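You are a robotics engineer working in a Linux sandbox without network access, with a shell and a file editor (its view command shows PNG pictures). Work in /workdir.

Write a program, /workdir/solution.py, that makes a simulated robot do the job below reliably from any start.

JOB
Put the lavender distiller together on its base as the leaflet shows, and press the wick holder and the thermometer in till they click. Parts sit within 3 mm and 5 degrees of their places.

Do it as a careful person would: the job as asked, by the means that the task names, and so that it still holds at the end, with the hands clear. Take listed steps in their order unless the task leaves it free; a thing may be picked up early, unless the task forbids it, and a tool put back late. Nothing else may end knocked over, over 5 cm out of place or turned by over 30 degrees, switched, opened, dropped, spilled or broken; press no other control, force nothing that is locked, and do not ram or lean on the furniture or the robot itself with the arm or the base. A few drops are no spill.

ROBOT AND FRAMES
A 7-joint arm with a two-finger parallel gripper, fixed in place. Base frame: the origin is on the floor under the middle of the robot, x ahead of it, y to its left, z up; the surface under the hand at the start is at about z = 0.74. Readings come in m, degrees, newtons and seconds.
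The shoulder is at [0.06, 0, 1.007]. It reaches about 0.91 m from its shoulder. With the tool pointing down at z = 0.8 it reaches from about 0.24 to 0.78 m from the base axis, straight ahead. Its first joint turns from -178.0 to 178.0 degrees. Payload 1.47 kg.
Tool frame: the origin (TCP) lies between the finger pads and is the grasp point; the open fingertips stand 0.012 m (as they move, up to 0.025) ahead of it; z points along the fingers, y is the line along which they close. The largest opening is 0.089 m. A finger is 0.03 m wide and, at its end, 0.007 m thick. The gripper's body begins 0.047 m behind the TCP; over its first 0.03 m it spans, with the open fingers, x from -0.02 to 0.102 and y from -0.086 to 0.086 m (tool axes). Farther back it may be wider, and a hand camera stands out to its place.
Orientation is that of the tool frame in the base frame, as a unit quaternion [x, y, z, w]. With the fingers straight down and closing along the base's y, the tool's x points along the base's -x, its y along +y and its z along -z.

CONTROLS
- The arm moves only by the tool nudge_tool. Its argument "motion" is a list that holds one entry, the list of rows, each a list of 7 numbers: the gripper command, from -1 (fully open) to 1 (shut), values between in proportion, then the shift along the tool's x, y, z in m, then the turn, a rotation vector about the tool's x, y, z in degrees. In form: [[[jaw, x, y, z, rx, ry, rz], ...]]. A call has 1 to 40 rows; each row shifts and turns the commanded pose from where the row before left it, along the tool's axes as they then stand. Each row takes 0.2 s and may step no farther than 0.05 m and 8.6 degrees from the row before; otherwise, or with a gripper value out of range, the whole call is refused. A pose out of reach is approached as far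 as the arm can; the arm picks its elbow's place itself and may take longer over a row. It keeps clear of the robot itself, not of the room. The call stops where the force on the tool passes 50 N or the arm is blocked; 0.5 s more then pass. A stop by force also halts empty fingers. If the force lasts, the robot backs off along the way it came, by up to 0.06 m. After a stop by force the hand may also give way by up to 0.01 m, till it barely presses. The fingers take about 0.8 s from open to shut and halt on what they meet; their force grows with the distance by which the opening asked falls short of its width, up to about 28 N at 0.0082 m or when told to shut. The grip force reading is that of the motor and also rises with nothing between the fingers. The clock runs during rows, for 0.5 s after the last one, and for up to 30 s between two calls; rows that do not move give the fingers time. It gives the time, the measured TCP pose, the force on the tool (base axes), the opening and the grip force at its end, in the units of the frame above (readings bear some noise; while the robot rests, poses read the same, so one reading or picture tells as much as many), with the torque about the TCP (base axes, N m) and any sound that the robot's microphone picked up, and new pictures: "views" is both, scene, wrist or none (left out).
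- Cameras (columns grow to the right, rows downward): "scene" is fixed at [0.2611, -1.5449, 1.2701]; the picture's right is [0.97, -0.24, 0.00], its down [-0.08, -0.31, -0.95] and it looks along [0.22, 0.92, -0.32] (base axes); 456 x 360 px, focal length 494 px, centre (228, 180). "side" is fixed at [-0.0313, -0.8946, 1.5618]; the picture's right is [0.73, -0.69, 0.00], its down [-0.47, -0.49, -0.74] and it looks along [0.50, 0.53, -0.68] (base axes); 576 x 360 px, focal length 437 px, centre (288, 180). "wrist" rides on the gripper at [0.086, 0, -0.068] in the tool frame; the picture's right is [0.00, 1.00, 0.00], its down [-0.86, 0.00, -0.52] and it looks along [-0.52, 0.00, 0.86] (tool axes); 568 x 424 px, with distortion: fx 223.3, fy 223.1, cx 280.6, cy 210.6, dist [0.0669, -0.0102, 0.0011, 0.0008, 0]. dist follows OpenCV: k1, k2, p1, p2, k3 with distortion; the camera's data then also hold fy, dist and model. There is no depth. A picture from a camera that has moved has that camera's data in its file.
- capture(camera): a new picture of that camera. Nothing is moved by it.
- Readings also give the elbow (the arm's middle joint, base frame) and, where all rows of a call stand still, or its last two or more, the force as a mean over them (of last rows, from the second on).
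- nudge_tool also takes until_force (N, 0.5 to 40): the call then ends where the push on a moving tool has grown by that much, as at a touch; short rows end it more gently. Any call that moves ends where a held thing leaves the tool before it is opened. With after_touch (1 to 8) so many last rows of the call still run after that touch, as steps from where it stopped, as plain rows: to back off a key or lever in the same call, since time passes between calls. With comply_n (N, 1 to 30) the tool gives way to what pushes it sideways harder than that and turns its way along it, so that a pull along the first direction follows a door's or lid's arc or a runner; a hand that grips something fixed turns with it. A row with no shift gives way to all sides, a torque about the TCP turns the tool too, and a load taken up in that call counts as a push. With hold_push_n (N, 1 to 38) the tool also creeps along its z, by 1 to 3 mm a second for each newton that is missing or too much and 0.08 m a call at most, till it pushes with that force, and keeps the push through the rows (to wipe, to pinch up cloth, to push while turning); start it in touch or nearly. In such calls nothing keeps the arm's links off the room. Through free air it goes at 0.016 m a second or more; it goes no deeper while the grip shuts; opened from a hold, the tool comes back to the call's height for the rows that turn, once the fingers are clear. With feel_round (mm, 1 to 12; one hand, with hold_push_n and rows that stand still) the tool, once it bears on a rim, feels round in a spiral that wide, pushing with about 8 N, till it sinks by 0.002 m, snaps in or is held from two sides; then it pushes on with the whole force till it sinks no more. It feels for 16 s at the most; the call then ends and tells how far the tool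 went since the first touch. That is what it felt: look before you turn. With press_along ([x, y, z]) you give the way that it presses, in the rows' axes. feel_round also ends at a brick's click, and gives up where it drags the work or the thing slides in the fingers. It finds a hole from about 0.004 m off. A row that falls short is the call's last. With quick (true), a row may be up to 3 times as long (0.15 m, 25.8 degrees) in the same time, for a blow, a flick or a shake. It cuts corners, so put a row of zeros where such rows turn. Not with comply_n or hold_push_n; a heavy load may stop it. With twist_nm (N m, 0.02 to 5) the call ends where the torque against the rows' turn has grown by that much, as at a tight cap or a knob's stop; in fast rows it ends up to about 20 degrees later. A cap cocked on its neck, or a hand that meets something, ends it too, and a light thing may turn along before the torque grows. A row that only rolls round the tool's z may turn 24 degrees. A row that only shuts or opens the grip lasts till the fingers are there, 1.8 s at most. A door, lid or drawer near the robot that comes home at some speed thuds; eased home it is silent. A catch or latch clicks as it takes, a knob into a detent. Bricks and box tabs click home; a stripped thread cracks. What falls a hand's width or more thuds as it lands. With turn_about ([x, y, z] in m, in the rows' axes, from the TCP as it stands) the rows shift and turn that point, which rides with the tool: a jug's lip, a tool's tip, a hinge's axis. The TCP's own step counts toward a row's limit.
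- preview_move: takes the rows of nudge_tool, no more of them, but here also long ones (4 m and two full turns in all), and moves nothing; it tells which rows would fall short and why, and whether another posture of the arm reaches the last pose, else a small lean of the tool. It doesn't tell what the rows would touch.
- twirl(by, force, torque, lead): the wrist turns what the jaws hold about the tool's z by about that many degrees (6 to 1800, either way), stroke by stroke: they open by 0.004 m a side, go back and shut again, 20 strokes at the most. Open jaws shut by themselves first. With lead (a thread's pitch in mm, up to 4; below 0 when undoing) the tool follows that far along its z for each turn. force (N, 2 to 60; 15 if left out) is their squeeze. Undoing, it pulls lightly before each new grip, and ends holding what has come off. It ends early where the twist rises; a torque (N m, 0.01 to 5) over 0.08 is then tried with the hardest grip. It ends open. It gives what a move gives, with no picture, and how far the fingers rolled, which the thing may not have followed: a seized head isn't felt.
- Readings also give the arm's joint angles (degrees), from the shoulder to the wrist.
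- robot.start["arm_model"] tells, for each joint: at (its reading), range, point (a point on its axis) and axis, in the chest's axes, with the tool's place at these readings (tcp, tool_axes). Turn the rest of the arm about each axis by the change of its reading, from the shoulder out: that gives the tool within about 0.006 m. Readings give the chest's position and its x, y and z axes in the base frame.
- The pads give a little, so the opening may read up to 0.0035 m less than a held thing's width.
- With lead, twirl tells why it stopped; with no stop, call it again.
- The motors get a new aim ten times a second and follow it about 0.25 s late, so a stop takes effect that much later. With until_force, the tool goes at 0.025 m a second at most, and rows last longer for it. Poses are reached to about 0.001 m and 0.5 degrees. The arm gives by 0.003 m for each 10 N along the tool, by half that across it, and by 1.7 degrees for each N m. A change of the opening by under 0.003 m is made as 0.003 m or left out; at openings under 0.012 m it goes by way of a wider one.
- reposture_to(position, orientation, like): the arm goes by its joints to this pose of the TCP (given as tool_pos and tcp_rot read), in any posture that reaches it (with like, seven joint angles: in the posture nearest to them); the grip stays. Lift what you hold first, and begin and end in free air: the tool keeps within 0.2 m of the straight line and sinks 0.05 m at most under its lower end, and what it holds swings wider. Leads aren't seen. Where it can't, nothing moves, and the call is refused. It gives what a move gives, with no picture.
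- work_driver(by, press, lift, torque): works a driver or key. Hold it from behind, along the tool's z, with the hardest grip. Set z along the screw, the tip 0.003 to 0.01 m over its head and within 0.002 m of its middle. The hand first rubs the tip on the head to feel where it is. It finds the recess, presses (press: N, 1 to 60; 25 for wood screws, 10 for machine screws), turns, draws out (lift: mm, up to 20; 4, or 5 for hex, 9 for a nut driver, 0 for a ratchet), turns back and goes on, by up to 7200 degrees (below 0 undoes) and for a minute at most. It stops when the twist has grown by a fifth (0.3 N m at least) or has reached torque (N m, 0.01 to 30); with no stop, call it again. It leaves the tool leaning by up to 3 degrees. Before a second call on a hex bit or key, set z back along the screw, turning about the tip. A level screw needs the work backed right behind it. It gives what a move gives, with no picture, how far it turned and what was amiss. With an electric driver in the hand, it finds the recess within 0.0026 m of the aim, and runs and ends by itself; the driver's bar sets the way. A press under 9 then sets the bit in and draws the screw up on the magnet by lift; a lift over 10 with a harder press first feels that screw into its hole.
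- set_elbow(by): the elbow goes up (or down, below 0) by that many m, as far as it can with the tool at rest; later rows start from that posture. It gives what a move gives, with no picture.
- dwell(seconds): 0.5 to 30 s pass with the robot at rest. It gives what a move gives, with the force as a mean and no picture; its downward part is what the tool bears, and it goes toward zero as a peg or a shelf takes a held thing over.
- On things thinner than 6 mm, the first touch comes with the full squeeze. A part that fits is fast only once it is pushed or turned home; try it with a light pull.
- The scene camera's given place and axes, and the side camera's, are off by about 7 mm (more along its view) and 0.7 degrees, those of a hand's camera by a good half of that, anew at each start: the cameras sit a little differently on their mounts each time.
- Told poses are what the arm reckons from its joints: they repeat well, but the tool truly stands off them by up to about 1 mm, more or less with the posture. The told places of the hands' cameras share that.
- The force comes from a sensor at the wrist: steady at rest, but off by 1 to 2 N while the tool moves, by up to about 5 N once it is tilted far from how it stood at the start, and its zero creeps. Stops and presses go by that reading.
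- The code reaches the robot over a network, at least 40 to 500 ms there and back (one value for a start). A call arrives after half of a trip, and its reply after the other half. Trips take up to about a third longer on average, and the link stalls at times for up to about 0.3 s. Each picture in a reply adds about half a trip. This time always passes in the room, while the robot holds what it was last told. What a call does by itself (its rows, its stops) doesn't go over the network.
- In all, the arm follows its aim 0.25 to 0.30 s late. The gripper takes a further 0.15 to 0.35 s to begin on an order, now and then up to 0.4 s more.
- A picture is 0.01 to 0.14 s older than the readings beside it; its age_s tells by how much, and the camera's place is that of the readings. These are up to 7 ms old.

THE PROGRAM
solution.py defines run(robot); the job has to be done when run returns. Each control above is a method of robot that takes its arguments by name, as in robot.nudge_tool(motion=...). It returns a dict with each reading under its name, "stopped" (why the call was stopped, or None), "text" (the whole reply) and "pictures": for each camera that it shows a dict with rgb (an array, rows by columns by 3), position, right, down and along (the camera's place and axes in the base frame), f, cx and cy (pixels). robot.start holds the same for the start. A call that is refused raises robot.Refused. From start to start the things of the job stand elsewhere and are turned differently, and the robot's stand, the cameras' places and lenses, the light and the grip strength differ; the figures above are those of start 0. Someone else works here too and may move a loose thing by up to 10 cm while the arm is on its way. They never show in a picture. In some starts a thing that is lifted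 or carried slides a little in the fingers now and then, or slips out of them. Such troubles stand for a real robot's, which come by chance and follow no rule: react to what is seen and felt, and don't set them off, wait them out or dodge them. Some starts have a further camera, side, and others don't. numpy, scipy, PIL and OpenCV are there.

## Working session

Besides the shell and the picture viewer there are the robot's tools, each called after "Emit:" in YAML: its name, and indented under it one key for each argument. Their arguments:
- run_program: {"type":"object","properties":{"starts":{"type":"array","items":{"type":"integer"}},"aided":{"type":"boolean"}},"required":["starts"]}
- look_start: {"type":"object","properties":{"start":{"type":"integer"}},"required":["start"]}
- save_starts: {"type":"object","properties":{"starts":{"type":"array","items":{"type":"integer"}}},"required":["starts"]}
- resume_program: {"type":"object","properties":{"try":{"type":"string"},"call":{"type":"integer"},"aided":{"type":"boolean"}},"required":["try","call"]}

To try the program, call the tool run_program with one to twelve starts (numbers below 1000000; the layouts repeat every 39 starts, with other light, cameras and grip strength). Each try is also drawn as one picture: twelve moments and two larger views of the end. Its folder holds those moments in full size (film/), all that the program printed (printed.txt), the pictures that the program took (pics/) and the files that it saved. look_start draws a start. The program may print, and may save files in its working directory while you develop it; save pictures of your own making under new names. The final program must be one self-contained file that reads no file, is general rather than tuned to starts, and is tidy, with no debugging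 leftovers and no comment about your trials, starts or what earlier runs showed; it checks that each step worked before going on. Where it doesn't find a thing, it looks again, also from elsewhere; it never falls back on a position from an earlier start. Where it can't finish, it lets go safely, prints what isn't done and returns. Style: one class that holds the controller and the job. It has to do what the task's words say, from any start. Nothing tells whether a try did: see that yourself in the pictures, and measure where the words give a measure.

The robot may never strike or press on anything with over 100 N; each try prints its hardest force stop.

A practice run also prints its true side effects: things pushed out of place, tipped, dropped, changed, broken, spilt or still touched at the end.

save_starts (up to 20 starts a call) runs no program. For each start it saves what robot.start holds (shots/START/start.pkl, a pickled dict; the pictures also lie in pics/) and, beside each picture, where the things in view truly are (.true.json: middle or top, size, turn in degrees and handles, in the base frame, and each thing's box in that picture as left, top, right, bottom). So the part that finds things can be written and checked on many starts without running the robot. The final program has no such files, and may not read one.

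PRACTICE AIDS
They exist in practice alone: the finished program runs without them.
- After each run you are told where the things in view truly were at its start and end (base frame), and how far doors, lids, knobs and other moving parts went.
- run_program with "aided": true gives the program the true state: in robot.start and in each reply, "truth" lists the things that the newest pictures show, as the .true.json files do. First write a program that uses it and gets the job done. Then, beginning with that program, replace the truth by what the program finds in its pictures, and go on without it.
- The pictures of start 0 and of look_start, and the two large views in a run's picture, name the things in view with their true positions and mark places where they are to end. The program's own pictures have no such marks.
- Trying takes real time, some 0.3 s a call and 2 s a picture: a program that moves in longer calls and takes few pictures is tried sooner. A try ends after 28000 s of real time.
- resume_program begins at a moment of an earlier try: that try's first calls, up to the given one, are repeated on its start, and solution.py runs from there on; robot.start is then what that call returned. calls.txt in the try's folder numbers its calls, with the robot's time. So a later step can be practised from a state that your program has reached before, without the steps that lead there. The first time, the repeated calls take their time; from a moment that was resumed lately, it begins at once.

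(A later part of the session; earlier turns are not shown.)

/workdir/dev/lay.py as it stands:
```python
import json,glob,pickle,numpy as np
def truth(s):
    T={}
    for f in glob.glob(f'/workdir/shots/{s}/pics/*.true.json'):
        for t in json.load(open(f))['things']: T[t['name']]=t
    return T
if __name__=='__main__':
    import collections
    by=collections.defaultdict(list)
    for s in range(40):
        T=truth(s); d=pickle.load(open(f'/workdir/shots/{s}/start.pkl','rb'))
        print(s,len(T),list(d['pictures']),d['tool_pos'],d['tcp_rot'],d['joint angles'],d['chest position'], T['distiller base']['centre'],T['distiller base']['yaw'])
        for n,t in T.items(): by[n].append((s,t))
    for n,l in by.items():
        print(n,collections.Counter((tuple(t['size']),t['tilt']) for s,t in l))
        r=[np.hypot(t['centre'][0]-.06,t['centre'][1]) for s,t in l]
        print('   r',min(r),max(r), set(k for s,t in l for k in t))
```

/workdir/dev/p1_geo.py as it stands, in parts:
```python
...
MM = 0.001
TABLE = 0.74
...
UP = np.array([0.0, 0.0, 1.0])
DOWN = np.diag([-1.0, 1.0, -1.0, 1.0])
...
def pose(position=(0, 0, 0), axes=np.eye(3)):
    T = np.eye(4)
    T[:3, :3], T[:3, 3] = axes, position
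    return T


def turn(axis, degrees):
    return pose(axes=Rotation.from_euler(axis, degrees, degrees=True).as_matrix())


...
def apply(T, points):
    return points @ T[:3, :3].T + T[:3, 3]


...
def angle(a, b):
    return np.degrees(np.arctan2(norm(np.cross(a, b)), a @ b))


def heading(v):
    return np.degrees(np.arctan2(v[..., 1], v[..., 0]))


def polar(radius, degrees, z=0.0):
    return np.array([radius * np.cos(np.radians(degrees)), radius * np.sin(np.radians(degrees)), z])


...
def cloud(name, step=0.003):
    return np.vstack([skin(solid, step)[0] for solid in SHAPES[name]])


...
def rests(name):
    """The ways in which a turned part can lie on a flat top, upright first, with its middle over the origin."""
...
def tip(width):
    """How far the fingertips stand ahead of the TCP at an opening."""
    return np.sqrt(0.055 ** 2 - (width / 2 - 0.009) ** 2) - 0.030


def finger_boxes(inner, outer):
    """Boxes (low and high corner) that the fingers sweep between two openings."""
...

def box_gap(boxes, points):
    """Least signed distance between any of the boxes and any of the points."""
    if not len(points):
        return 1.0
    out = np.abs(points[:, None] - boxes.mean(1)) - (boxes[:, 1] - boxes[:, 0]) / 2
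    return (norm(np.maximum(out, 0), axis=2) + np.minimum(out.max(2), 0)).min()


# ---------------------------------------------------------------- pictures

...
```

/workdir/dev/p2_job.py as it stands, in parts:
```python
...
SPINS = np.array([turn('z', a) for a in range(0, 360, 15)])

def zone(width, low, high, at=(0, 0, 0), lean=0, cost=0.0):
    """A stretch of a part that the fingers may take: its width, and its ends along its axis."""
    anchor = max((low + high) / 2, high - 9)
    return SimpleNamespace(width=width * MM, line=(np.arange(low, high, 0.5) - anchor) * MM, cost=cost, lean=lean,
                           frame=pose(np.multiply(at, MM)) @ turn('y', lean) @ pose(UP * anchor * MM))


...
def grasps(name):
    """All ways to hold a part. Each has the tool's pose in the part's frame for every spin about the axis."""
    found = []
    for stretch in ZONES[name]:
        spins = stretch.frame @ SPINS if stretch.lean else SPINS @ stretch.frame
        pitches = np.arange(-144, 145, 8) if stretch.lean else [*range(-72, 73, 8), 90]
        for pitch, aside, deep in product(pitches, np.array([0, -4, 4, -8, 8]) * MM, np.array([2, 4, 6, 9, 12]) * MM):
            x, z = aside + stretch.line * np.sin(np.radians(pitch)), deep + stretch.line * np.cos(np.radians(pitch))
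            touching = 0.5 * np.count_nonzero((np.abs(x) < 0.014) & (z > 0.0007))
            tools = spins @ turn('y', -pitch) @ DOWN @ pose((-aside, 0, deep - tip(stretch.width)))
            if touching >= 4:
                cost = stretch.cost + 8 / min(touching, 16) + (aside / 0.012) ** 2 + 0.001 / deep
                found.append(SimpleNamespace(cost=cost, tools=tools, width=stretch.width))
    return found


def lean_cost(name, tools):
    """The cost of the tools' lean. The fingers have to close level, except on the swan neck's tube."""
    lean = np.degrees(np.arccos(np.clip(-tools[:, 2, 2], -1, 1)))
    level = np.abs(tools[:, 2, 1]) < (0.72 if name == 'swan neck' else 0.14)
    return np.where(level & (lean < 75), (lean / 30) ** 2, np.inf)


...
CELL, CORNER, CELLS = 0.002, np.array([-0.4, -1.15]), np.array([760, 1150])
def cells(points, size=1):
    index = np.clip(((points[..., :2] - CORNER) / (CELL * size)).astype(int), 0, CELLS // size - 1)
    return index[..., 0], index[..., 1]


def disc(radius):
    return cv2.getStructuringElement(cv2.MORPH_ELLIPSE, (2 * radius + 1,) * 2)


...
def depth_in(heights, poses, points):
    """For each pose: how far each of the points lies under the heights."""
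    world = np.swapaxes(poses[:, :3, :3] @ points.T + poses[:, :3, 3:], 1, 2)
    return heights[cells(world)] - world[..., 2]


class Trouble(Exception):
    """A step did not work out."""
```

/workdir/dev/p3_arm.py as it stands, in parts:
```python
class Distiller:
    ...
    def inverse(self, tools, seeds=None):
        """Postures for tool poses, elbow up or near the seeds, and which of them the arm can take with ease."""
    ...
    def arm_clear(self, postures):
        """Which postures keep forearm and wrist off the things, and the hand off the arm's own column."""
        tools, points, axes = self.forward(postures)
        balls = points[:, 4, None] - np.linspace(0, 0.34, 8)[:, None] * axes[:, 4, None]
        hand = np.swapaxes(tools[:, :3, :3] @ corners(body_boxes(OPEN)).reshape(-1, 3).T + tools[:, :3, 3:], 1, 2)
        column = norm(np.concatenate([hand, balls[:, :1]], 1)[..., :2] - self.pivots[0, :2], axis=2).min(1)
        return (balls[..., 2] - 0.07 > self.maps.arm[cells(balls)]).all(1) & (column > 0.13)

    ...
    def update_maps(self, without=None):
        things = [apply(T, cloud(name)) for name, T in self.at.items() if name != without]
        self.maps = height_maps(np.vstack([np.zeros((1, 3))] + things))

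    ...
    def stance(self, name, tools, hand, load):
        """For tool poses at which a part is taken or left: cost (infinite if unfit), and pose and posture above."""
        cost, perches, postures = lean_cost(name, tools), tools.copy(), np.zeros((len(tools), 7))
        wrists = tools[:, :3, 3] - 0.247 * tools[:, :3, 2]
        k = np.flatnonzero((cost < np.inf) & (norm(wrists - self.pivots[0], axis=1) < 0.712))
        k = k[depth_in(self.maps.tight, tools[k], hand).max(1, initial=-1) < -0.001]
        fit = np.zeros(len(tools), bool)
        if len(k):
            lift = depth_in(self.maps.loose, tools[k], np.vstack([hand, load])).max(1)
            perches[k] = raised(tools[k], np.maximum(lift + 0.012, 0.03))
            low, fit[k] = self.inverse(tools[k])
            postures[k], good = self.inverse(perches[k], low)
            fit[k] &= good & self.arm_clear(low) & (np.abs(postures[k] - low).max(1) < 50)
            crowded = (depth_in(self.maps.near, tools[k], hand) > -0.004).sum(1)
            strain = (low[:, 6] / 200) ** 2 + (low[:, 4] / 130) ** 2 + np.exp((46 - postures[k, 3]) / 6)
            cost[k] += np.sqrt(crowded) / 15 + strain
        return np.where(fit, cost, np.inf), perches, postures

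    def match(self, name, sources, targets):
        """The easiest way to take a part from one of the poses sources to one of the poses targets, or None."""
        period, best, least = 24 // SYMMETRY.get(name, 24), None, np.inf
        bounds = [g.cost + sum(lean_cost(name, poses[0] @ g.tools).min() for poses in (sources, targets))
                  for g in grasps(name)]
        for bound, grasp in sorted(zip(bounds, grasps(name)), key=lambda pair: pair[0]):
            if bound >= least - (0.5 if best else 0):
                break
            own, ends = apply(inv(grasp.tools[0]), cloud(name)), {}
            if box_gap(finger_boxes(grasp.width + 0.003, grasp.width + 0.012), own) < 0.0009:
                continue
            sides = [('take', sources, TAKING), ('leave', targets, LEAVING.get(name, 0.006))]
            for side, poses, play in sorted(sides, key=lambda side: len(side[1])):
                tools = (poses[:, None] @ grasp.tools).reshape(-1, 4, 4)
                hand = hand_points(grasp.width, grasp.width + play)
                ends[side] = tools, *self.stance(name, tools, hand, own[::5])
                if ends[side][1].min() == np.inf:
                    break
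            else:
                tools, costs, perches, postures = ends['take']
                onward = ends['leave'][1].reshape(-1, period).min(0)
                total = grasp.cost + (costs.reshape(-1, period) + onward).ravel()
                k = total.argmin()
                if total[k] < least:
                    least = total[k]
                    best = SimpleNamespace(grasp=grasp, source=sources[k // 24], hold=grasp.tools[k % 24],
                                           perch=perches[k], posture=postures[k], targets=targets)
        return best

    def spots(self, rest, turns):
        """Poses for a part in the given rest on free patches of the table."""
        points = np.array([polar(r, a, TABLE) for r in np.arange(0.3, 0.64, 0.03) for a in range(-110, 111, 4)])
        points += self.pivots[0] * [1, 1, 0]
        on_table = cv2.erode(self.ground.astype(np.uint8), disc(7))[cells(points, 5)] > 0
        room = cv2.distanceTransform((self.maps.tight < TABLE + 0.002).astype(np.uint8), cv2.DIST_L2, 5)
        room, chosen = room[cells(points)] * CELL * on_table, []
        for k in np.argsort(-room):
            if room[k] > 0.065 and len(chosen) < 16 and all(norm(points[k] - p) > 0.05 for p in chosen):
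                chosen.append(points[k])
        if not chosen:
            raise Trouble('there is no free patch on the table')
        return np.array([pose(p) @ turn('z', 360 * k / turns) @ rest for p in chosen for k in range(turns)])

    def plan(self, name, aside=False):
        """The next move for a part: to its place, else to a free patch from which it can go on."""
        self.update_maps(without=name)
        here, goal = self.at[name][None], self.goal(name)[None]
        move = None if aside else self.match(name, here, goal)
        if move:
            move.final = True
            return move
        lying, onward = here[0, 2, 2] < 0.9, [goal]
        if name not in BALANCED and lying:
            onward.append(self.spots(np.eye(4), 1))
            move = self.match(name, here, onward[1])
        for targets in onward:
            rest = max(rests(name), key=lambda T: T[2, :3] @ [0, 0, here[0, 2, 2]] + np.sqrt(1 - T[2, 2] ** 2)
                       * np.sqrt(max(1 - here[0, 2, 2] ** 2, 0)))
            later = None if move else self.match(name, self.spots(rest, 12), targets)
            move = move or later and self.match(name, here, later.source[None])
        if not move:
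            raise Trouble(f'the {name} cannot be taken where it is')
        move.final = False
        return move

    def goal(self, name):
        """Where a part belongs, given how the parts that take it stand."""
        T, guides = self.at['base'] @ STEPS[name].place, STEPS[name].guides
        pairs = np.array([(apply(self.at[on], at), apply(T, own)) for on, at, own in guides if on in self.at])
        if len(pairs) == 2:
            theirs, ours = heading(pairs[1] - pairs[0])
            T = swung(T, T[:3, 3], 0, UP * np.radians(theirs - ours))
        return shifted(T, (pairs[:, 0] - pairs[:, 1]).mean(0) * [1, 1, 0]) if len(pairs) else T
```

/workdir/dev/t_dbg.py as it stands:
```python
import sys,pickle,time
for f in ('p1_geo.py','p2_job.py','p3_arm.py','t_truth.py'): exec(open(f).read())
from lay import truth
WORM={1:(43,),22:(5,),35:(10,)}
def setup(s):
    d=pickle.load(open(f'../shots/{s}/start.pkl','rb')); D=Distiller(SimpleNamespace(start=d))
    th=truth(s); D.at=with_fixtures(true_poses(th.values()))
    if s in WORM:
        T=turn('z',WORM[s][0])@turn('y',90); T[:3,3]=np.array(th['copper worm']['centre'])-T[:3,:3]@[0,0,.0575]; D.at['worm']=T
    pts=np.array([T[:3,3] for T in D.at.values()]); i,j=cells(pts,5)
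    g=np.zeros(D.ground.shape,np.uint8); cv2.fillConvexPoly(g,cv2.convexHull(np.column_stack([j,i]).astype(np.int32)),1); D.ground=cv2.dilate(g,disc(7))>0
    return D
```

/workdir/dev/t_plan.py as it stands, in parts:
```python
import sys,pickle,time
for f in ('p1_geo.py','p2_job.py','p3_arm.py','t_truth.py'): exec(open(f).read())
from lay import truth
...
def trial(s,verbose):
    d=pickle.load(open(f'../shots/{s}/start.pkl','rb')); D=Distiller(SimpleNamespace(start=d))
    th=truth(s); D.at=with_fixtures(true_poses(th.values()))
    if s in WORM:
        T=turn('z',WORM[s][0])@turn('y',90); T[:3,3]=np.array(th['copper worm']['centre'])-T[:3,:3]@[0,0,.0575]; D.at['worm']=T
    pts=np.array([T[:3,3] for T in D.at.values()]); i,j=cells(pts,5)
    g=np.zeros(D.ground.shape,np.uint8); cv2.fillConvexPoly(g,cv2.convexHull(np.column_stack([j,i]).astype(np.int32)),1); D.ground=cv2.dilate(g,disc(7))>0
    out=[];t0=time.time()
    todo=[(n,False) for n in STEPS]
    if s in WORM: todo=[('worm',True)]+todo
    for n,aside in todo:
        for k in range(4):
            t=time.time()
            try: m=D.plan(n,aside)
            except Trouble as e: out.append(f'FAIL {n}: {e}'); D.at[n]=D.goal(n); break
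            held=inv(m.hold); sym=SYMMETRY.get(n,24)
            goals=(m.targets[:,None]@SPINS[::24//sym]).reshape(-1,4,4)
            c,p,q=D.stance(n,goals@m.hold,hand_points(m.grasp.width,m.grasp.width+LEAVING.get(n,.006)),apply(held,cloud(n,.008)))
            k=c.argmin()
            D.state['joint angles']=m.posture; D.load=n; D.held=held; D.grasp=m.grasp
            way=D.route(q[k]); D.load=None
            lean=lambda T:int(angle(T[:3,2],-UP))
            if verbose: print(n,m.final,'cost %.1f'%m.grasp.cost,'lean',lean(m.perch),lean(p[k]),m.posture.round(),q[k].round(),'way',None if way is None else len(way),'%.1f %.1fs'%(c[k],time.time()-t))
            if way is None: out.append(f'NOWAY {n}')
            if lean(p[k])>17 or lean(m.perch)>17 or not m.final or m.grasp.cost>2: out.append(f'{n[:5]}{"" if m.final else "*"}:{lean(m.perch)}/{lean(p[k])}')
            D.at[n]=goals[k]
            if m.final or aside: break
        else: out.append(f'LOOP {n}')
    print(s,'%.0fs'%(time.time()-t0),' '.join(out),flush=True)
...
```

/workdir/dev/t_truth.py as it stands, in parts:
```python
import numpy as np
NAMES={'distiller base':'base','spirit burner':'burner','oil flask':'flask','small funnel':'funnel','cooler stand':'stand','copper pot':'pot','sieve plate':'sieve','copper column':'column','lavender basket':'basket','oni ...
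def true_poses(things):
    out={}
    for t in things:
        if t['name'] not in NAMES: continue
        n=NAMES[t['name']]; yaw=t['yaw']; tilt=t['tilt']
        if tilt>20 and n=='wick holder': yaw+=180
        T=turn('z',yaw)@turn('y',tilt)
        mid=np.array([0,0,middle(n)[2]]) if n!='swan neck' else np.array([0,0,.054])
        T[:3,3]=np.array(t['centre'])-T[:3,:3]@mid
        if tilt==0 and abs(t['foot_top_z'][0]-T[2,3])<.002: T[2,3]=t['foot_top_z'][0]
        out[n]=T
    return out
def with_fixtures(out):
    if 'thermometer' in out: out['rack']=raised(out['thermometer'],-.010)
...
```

View /tmp/a.png

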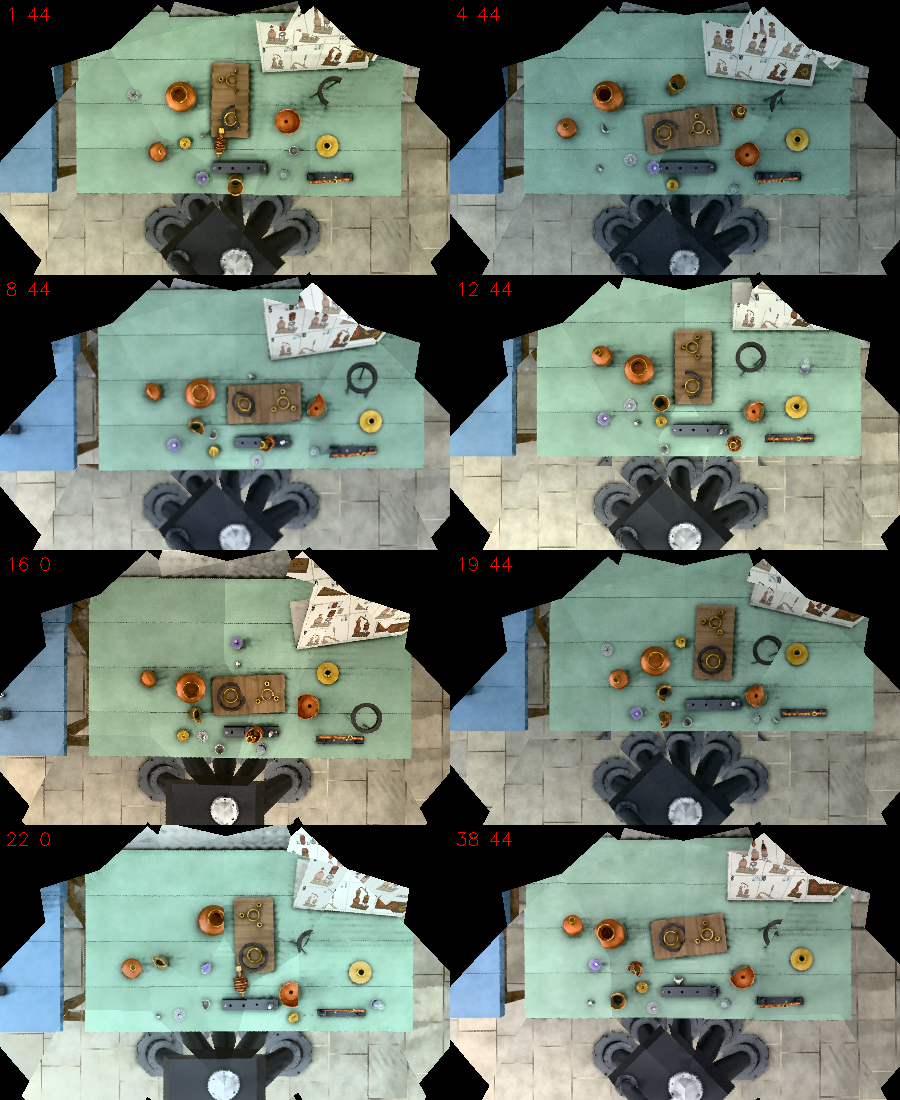

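```bash
cd /workdir/dev; python3 - <<'E'
s=open('p3_arm.py').read()
a=s.index("    def spots("); b=s.index("    def goal(")
s=s[:a]+'''    def spots(self, name, rest, turns):
        """Poses for a part in the given rest on free patches of the table."""
        points = np.array([polar(r, a, TABLE) for r in np.arange(0.3, 0.64, 0.02) for a in range(-120, 121, 3)])
        points += self.pivots[0] * [1, 1, 0]
        on_table = cv2.erode(self.ground.astype(np.uint8), disc(8))[cells(points, 5)] > 0
        room = cv2.distanceTransform((self.maps.tight < TABLE + 0.002).astype(np.uint8), cv2.DIST_L2, 5)
        room, chosen = room[cells(points)] * CELL * on_table, []
        needed = 0.035 + norm(apply(rest, cloud(name))[:, :2], axis=1).max()
        for k in np.argsort(-room):
            if room[k] > needed and len(chosen) < 24 and all(norm(points[k] - p) > 0.055 for p in chosen):
                chosen.append(points[k])
        if not chosen:
            raise Trouble('there is no free patch on the table')
        return np.array([pose(p) @ turn('z', 360 * k / turns) @ rest for p in chosen for k in range(turns)])

    def plan(self, name, aside=False):
        """The next move for a part: to its place, else to a free patch from which it can go on."""
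        self.update_maps(without=name)
        here, goal = self.at[name][None], self.goal(name)[None]
        move = None if aside else self.match(name, here, goal)
        if move:
            move.final = True
            return move
        tilt, onward = angle(here[0, :3, 2], UP), [goal]
        if tilt > 30 and name not in TOP_HEAVY:
            onward.append(self.spots(name, np.eye(4), 1))
            move = self.match(name, here, onward[1])
        rest = min(rests(name), key=lambda T: abs(angle(T[:3, 2], UP) - tilt))
        for targets in onward:
            later = None if move else self.match(name, self.spots(name, rest, 12), targets)
            move = move or later and self.match(name, here, later.source[None])
        if not move:
            raise Trouble(f'the {name} cannot be taken where it is')
        move.final = False
        return move

'''+s[b:]
open('p3_arm.py','w').write(s)
s=open('p2_job.py').read().replace('BALANCED','TOP_HEAVY'); open('p2_job.py','w').write(s)
s=open('t_dbg.py').read()
a=s.index("    pts=")
s=s[:a]+'''    if s==38:
        T=turn('z',45)@turn('y',63); T[:3,3]=np.array(th['small funnel']['centre'])-T[:3,:3]@[0,0,.0156]; D.at['funnel']=T
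    R=D.at['rack']@turn('z',90); D.at['leaflet']=R@pose((.42,-.25,0))
    if min(norm(apply(D.at['leaflet'],cloud('leaflet',.02))[:,:2]-T[:2,3],axis=1).min() for n,T in D.at.items() if n!='leaflet')<.09: D.at['leaflet']=R@pose((.5,-.25,0))
    pts=apply(R,np.array([[-.1,.74,0],[-.1,-.56,0],[.62,.74,0],[.62,-.56,0]])); i,j=cells(pts,5)
    g=np.zeros(D.ground.shape,np.uint8); cv2.fillConvexPoly(g,cv2.convexHull(np.column_stack([j,i]).astype(np.int32)),1); D.ground=g>0
    return D
'''
open('t_dbg.py','w').write(s)
s=open('t_plan.py').read()
a=s.index("    out=[];t0")
s="exec(open('t_dbg.py').read())\ndef trial(s,verbose):\n    D=setup(s)\n"+s[a:]
open('t_plan.py','w').write(s)
E
export OMP_NUM_THREADS=1 OPENBLAS_NUM_THREADS=1; (python3 t_plan.py $(seq 0 2 38) > /tmp/o1 2>&1 &  python3 t_plan.py $(seq 1 2 37) > /tmp/o2 2>&1; wait); sort -n /tmp/o1 /tmp/o2
```

```text
0 3s wick *:17/72 lid:24/24
1 23s FAIL worm: the worm cannot be taken where it is FAIL wick holder: the wick holder cannot be taken where it is stand:32/32 sieve:24/23 FAIL bucket: the bucket cannot be taken where it is
2 17s FAIL wick holder: the wick holder cannot be taken where it is
3 4s wick *:17/72 stand:31/32
4 3s wick *:17/72
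5 15s wick *:17/17 wick *:17/72 stand:31/32
6 15s wick *:17/17 wick *:17/72 lid:31/32
7 17s flask:24/24 wick *:0/0 wick *:17/72 funne:24/24 stand:31/32 bucke:39/40 worm:31/32 lid:32/32 swan :20/20 therm:32/31
8 3s wick *:17/72 stand:31/32
9 9s wick *:17/17 wick *:17/72 stand:31/31
10 18s burne:15/15 FAIL wick holder: the wick holder cannot be taken where it is baske:31/31 helme:24/24
11 11s FAIL wick holder: the wick holder cannot be taken where it is stand:32/32 bucke:40/40 lid:23/23
12 9s flask:32/31 wick *:17/72 stand:32/32 bucke:40/39 worm:23/23 lid:23/24 helme:24/24 therm:24/23
13 17s FAIL wick holder: the wick holder cannot be taken where it is lid:31/31
14 14s FAIL wick holder: the wick holder cannot be taken where it is
15 22s FAIL wick holder: the wick holder cannot be taken where it is
16 2s wick *:17/72
17 5s wick *:17/72 stand:31/31
18 3s wick *:17/72
19 13s FAIL wick holder: the wick holder cannot be taken where it is stand:32/31 bucke:40/40 worm:24/24 lid:24/24 therm:24/24
20 18s FAIL wick holder: the wick holder cannot be taken where it is
21 17s flask:32/32 FAIL wick holder: the wick holder cannot be taken where it is lid:23/24
22 13s FAIL worm: the worm cannot be taken where it is wick *:17/72 FAIL bucket: the bucket cannot be taken where it is
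23 15s FAIL wick holder: the wick holder cannot be taken where it is
24 10s FAIL wick holder: the wick holder cannot be taken where it is pot:24/24 lid:24/24
25 3s wick *:17/72
26 10s burne:16/16 wick *:17/72 pot:24/24 sieve:24/23 colum:24/23 baske:31/31 helme:23/23 swan :21/21
27 3s wick *:17/72
28 3s wick *:65/24 lid:24/23
29 4s wick *:17/72 lid:24/24
30 3s wick *:17/72
31 15s wick *:17/17 wick *:17/72
32 19s FAIL wick holder: the wick holder cannot be taken where it is stand:31/31 lid:23/23
33 12s FAIL wick holder: the wick holder cannot be taken where it is
34 20s FAIL wick holder: the wick holder cannot be taken where it is
35 11s FAIL worm: the worm cannot be taken where it is wick *:17/72 stand:32/31 FAIL bucket: the bucket cannot be taken where it is
36 9s wick *:17/72 stand:32/32 bucke:40/40 worm:24/24
37 2s wick *:17/72
38 4s wick *:17/72 funne:6/56 helme:24/24
```

```bash
cd /workdir/dev; sed -i 's/\[\*range(-72, 73, 8), 90\]/[-90, *range(-72, 73, 8), 90]/' p2_job.py; export OMP_NUM_THREADS=1 OPENBLAS_NUM_THREADS=1; (python3 t_plan.py 1 2 10 11 13 14 15 19 20 > /tmp/o1 2>&1 &  python3 t_plan.py 21 22 23 24 32 33 34 35 > /tmp/o2 2>&1; wait); sort -n /tmp/o1 /tmp/o2
```

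```text
1 27s FAIL worm: the worm cannot be taken where it is wick *:0/0 wick *:17/72 stand:32/32 sieve:24/23 FAIL bucket: the bucket cannot be taken where it is
2 19s wick *:0/0 wick *:17/72
10 21s burne:15/15 wick *:0/0 wick *:17/72 baske:31/31 helme:24/24
11 13s wick *:0/0 wick *:17/72 stand:32/32 bucke:40/40 lid:23/23
13 16s FAIL wick holder: the wick holder cannot be taken where it is lid:31/31
14 15s FAIL wick holder: the wick holder cannot be taken where it is
15 20s FAIL wick holder: the wick holder cannot be taken where it is
19 12s FAIL wick holder: the wick holder cannot be taken where it is stand:32/31 bucke:40/40 worm:24/24 lid:24/24 therm:24/24
20 18s wick *:0/0 wick *:17/72
21 20s flask:32/32 wick *:0/0 wick *:17/72 lid:23/24
22 13s FAIL worm: the worm cannot be taken where it is wick *:17/72 FAIL bucket: the bucket cannot be taken where it is
23 15s FAIL wick holder: the wick holder cannot be taken where it is
24 10s FAIL wick holder: the wick holder cannot be taken where it is pot:24/24 lid:24/24
32 17s FAIL wick holder: the wick holder cannot be taken where it is stand:31/31 lid:23/23
33 12s FAIL wick holder: the wick holder cannot be taken where it is
34 21s wick *:0/0 wick *:17/72
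35 12s FAIL worm: the worm cannot be taken where it is wick *:17/72 stand:32/31 FAIL bucket: the bucket cannot be taken where it is
```

```bash
cd /workdir/dev; export OMP_NUM_THREADS=1; python3 - <<'E'
exec(open('t_dbg.py').read())
np.set_printoptions(precision=3,suppress=True)
for s,n in ((13,'wick holder'),(24,'wick holder'),(22,'worm')):
    D=setup(s); D.update_maps(without=n); rest=[T for T in rests(n) if abs(T[2,2])<.01][0]
    later=D.match(n,D.spots(n,rest,12),D.spots(n,np.eye(4),1) if n!='worm' else D.goal(n)[None])
    print(s,'later',later and (later.source[:3,3],heading(later.source[:3,2])),'here',D.at[n][:3,3],heading(D.at[n][:3,2]))
    if not later: continue
    old=D.stance; log=[]
    def st(name,tools,hand,load):
        r=old(name,tools,hand,load); k=np.flatnonzero(lean_cost(name,tools)<np.inf)
        d=depth_in(D.maps.tight,tools[k],hand).max(1);t=d<-.001
        q,g=D.inverse(tools[k])
        log.append((round(float(tools[0,0,3]),1),round(float(d.min()*1e3),1),int(g.sum()),int((g&D.arm_clear(q)).sum()),int(np.isfinite(r[0]).sum()),int(angle(tools[k[0],:3,2],-UP)),int(q[0,6])))
        return r
    D.stance=st
    m=D.match(n,D.at[n][None],later.source[None]); print(m is not None,len(log),[l for l in log if l[1]<-1][:24])
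E
```

```text
13 later (array([0.449, 0.224, 0.749]), np.float64(29.999999999999996)) here [ 0.378 -0.396  0.749] 134.0
False 459 [(0.4, -1.2, 1, 1, 1, 17, -19), (0.5, -1.1, 0, 0, 0, 17, 179), (0.4, -2.4, 1, 1, 1, 25, 26), (0.5, -2.3, 0, 0, 0, 25, 179), (0.4, -1.8, 1, 1, 1, 34, 3), (0.5, -1.7, 0, 0, 0, 33, 179), (0.4, -1.2, 1, 1, 1, 34, 3), (0.5, -1.1, 0, 0, 0, 33, 179), (0.4, -3.4, 1, 1, 1, 34, 4), (0.5, -3.3, 0, 0, 0, 33, 179), (0.4, -1.3, 1, 1, 1, 41, 0), (0.5, -1.2, 0, 0, 0, 41, 179), (0.4, -2.8, 1, 1, 1, 41, 0), (0.5, -2.7, 0, 0, 0, 41, 179), (0.4, -1.1, 1, 1, 1, 49, -1), (0.4, -2.4, 1, 1, 1, 49, -1), (0.5, -2.3, 0, 0, 0, 49, 179)]
24 later (array([0.466, 0.234, 0.749]), np.float64(29.999999999999996)) here [0.252 0.357 0.749] -111.00000000000004
False 450 []
22 later (array([0.394, 0.519, 0.767]), np.float64(-120.00000000000001)) here [ 0.416 -0.068  0.767] 5.0
False 925 [(0.5, -12.2, 1, 1, 1, 0, -13), (0.4, -15.0, 0, 0, 0, 0, 177), (0.5, -15.0, 0, 0, 0, 0, 166), (0.5, -15.2, 1, 1, 1, 0, -13), (0.4, -18.0, 0, 0, 0, 0, 177), (0.5, -18.0, 0, 0, 0, 0, 166), (0.5, -18.2, 1, 1, 1, 0, -13), (0.4, -21.0, 0, 0, 0, 0, 177), (0.5, -21.0, 0, 0, 0, 0, 166), (0.5, -12.2, 1, 1, 1, 0, -13), (0.4, -15.0, 0, 0, 0, 0, 177), (0.5, -12.2, 1, 1, 1, 0, -13), (0.4, -15.0, 0, 0, 0, 0, 177), (0.5, -15.0, 0, 0, 0, 0, 166), (0.5, -15.0, 0, 0, 0, 0, 166), (0.5, -15.2, 1, 1, 1, 0, -13), (0.4, -18.0, 0, 0, 0, 0, 177), (0.5, -15.2, 1, 1, 1, 0, -13), (0.4, -18.0, 0, 0, 0, 0, 177), (0.5, -18.0, 0, 0, 0, 0, 166), (0.5, -18.0, 0, 0, 0, 0, 166), (0.5, -20.2, 1, 1, 1, 0, -13), (0.4, -23.0, 0, 0, 0, 0, 177), (0.5, -23.0, 0, 0, 0, 0, 166)]
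```

```bash
cd /workdir/dev; export OMP_NUM_THREADS=1; python3 - <<'E'
exec(open('t_dbg.py').read())
ims=[]
for s in range(39):
    D=setup(s); n='wick holder'; D.update_maps(); i,j=cells(D.at[n][:3,3]); H=D.maps.tight[i-55:i+55,j-55:j+55]
    im=cv2.applyColorMap(np.clip((H-TABLE)/.12*255,0,255).astype(np.uint8),cv2.COLORMAP_TURBO); d=D.at[n][:2,2]*25
    cv2.line(im,(55,55),(int(55+d[1]),int(55+d[0])),(255,255,255)); cv2.putText(im,str(s),(2,12),0,.45,(255,255,255))
    ims.append(cv2.copyMakeBorder(im,1,1,1,1,0))
ims.append(ims[0]*0)
cv2.imwrite('/tmp/a.png',np.vstack([np.hstack(ims[i:i+8]) for i in range(0,40,8)]))
E
```

```text
(no output)
```

View /tmp/a.png

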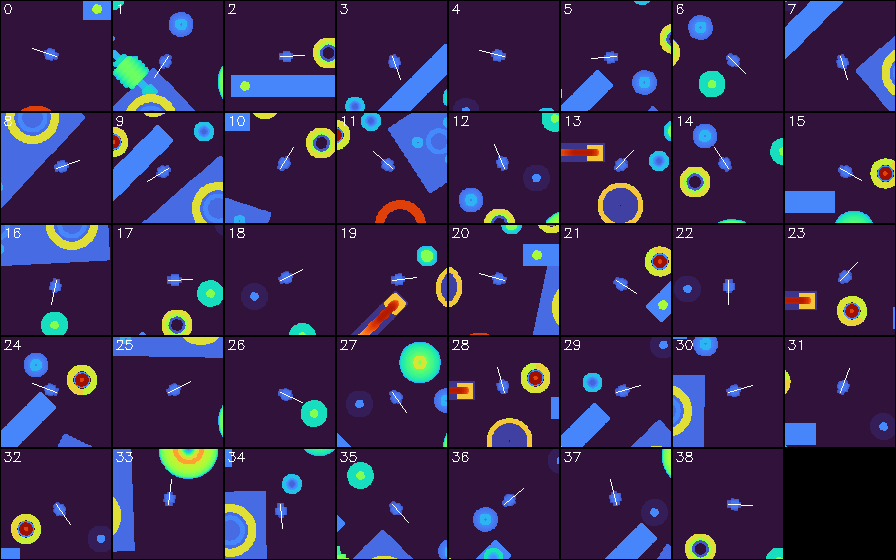

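```bash
cd /workdir/dev; python3 - <<'E'
s=open('p2_job.py').read()
a=s.index("def zone("); b=s.index("def lean_cost")
s=s[:a]+'''def zone(width, low, high, frame=np.eye(4), pitches=(-90, *range(-72, 73, 8), 90), cost=0.0, rolls=False):
    """A stretch of a part that the fingers may take: its width, and its ends along the z of its frame."""
    anchor = max((low + high) / 2, high - 9)
    frame = frame @ pose(UP * anchor * MM)
    return SimpleNamespace(width=width * MM, line=(np.arange(low, high, 0.5) - anchor) * MM, cost=cost,
                           pitches=pitches, frames=frame @ SPINS if rolls else SPINS @ frame)


def wall(width, low, high, radius):
    return [zone(width, low, high, pose((0, side * radius * MM, 0)), range(-48, 49, 8)) for side in (-1, 1)]


ZONES = {
    'burner': [zone(18, 21, 29)],
    'flask': [zone(18, 43, 56)],
    'wick holder': [zone(17.8, 8.3, 17.6), zone(23, -3, 3, pose(UP * 11.5 * MM) @ turn('x', 90), [0], cost=2)],
    'funnel': [zone(34, 24, 31.2)],
    'pot': [zone(55.2, 70, 85)],
    'stand': wall(15.1, 92, 102, 40),
    'sieve': [zone(10.4, 3, 21)],
    'bucket': wall(6.4, 52, 77.6, 39.2),
    'column': [zone(56, 56, 72)],
    'worm': [zone(20.6, 98, 115), zone(54.2, 32, 62, pitches=[-90, -70, 70, 90])],
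    'basket': [zone(10.4, 39, 56)],
    'lid': [zone(32, 9, 21.7)],
    'helmet': [zone(20.8, 53, 69.7)],
    'swan neck': [zone(9.6, -14, 9, pose((-5 * MM, 0, 86.7 * MM)) @ turn('y', -64), range(-144, 145, 8), rolls=True)],
    'thermometer': [zone(12.4, 22, 51.5)],
}


@lru_cache(None)
def grasps(name):
    """All ways to hold a part. Each has the tool's pose in the part's frame for every spin about the axis."""
    found, asides, depths = [], np.array([0, -4, 4, -8, 8]) * MM, np.array([3, 4.5, 6, 9, 12]) * MM
    for stretch in ZONES[name]:
        fingers = finger_boxes(stretch.width + 0.003, stretch.width + 0.012)
        for pitch, aside, deep in product(stretch.pitches, asides, depths):
            x, z = aside + stretch.line * np.sin(np.radians(pitch)), deep + stretch.line * np.cos(np.radians(pitch))
            touching = 0.5 * np.count_nonzero((np.abs(x) < 0.014) & (z > 0.0007))
            tools = stretch.frames @ turn('y', -pitch) @ DOWN @ pose((-aside, 0, deep - tip(stretch.width)))
            if touching >= 4 and box_gap(fingers[[0, 1, 3, 4]], apply(inv(tools[0]), cloud(name))) > 0.0009:
                cost = stretch.cost + 8 / min(touching, 16) + (aside / 0.012) ** 2 + 0.002 / deep
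                found.append(SimpleNamespace(cost=cost, tools=tools, width=stretch.width))
    return found


'''+s[b:]
open('p2_job.py','w').write(s)
s=open('p1_geo.py').read()
a=s.index("def box_gap"); b=s.index("# ---------------------------------------------------------------- pictures")
s=s[:a]+'''def box_gap(boxes, points):
    """Least signed distance between any of the boxes and any of the points near them."""
    points = points[((points > boxes[:, 0].min(0) - 0.003) & (points < boxes[:, 1].max(0) + 0.003)).all(1)]
    out = np.abs(points[:, None] - boxes.mean(1)) - (boxes[:, 1] - boxes[:, 0]) / 2
    return (norm(np.maximum(out, 0), axis=2) + np.minimum(out.max(2), 0)).min(initial=0.003)


'''+s[b:]
open('p1_geo.py','w').write(s)
s=open('p3_arm.py').read()
s=s.replace('''            own, ends = apply(inv(grasp.tools[0]), cloud(name)), {}
            if box_gap(finger_boxes(grasp.width + 0.003, grasp.width + 0.012), own) < 0.0009:
                continue
''','''            own, ends = apply(inv(grasp.tools[0]), cloud(name, 0.008)), {}
''').replace("own[::5]","own")
s=s.replace('''perch=perches[k], posture=postures[k], targets=targets)''','''perch=perches[k], posture=postures[k], targets=targets,
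                                           sources=sources[total.reshape(-1, 24).min(1) < least + 2])''')
s=s.replace("later.source[None])","later.sources)")
s=s.replace('''        k = k[depth_in(self.maps.tight, tools[k], hand).max(1, initial=-1) < -0.001]
''','''        for points in (hand[::23], hand):
            k = k[depth_in(self.maps.tight, tools[k], points).max(1) < -0.0003]
''')
s=s.replace("            cost[k] += np.sqrt(crowded) / 15 + strain","            cost[k] += np.sqrt(crowded) / 15 + strain")
open('p3_arm.py','w').write(s)
E
export OMP_NUM_THREADS=1 OPENBLAS_NUM_THREADS=1; (python3 t_plan.py 1 2 10 11 13 14 15 19 20 7 38 26 > /tmp/o1 2>&1 &  python3 t_plan.py 21 22 23 24 32 33 34 35 12 36 > /tmp/o2 2>&1; wait); sort -n /tmp/o1 /tmp/o2
```

```text
1 12s worm*:0/0 wick *:0/0 wick *:65/24 stand:31/32 sieve:24/23 worm:41/48
2 14s wick *:0/0 wick *:65/24
7 11s flask:24/24 wick *:0/0 wick *:65/24 funne:24/24 stand:31/32 bucke:39/40 worm:31/32 FAIL lid: the lid cannot be taken where it is swan :20/20 therm:32/31
10 14s burne:15/15 wick *:0/0 wick *:65/24 baske:31/32 helme:24/24
11 8s wick *:0/0 wick *:65/24 stand:32/32 bucke:40/40 lid:23/23
12 5s flask:32/31 wick *:65/24 stand:32/32 bucke:40/39 worm:23/23 lid:23/24 helme:24/24 therm:24/23
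13 17s wick *:25/25 wick *:65/24 FAIL lid: the lid cannot be taken where it is
14 11s wick *:0/0 wick *:65/24
15 15s wick *:0/0 wick *:65/24
19 8s FAIL wick holder: the wick holder cannot be taken where it is stand:32/31 bucke:40/40 worm:24/24 lid:24/24 therm:24/24
20 12s wick *:0/0 wick *:65/24
21 16s flask:32/32 wick *:0/0 wick *:65/24 lid:23/24
22 14s worm*:0/0 wick *:0/0 wick *:65/23 worm:34/56
23 11s wick *:0/0 wick *:65/23
24 6s FAIL wick holder: the wick holder cannot be taken where it is pot:24/24 lid:24/24
26 14s FAIL burner: the burner cannot be taken where it is wick *:0/0 wick *:65/24 pot:24/24 sieve:24/23 colum:24/23 baske:31/31 helme:23/23 swan :21/21
32 13s wick *:14/0 wick *:65/23 stand:31/31 lid:23/23
33 9s wick *:0/0 wick *:65/23
34 14s wick *:0/0 wick *:65/23
35 9s worm*:17/17 wick *:0/0 wick *:65/24 stand:32/31 worm:34/56
36 4s wick *:65/23 stand:32/32 bucke:40/40 worm:24/24
38 8s wick *:0/0 wick *:65/23 funne:6/56 helme:24/24
```

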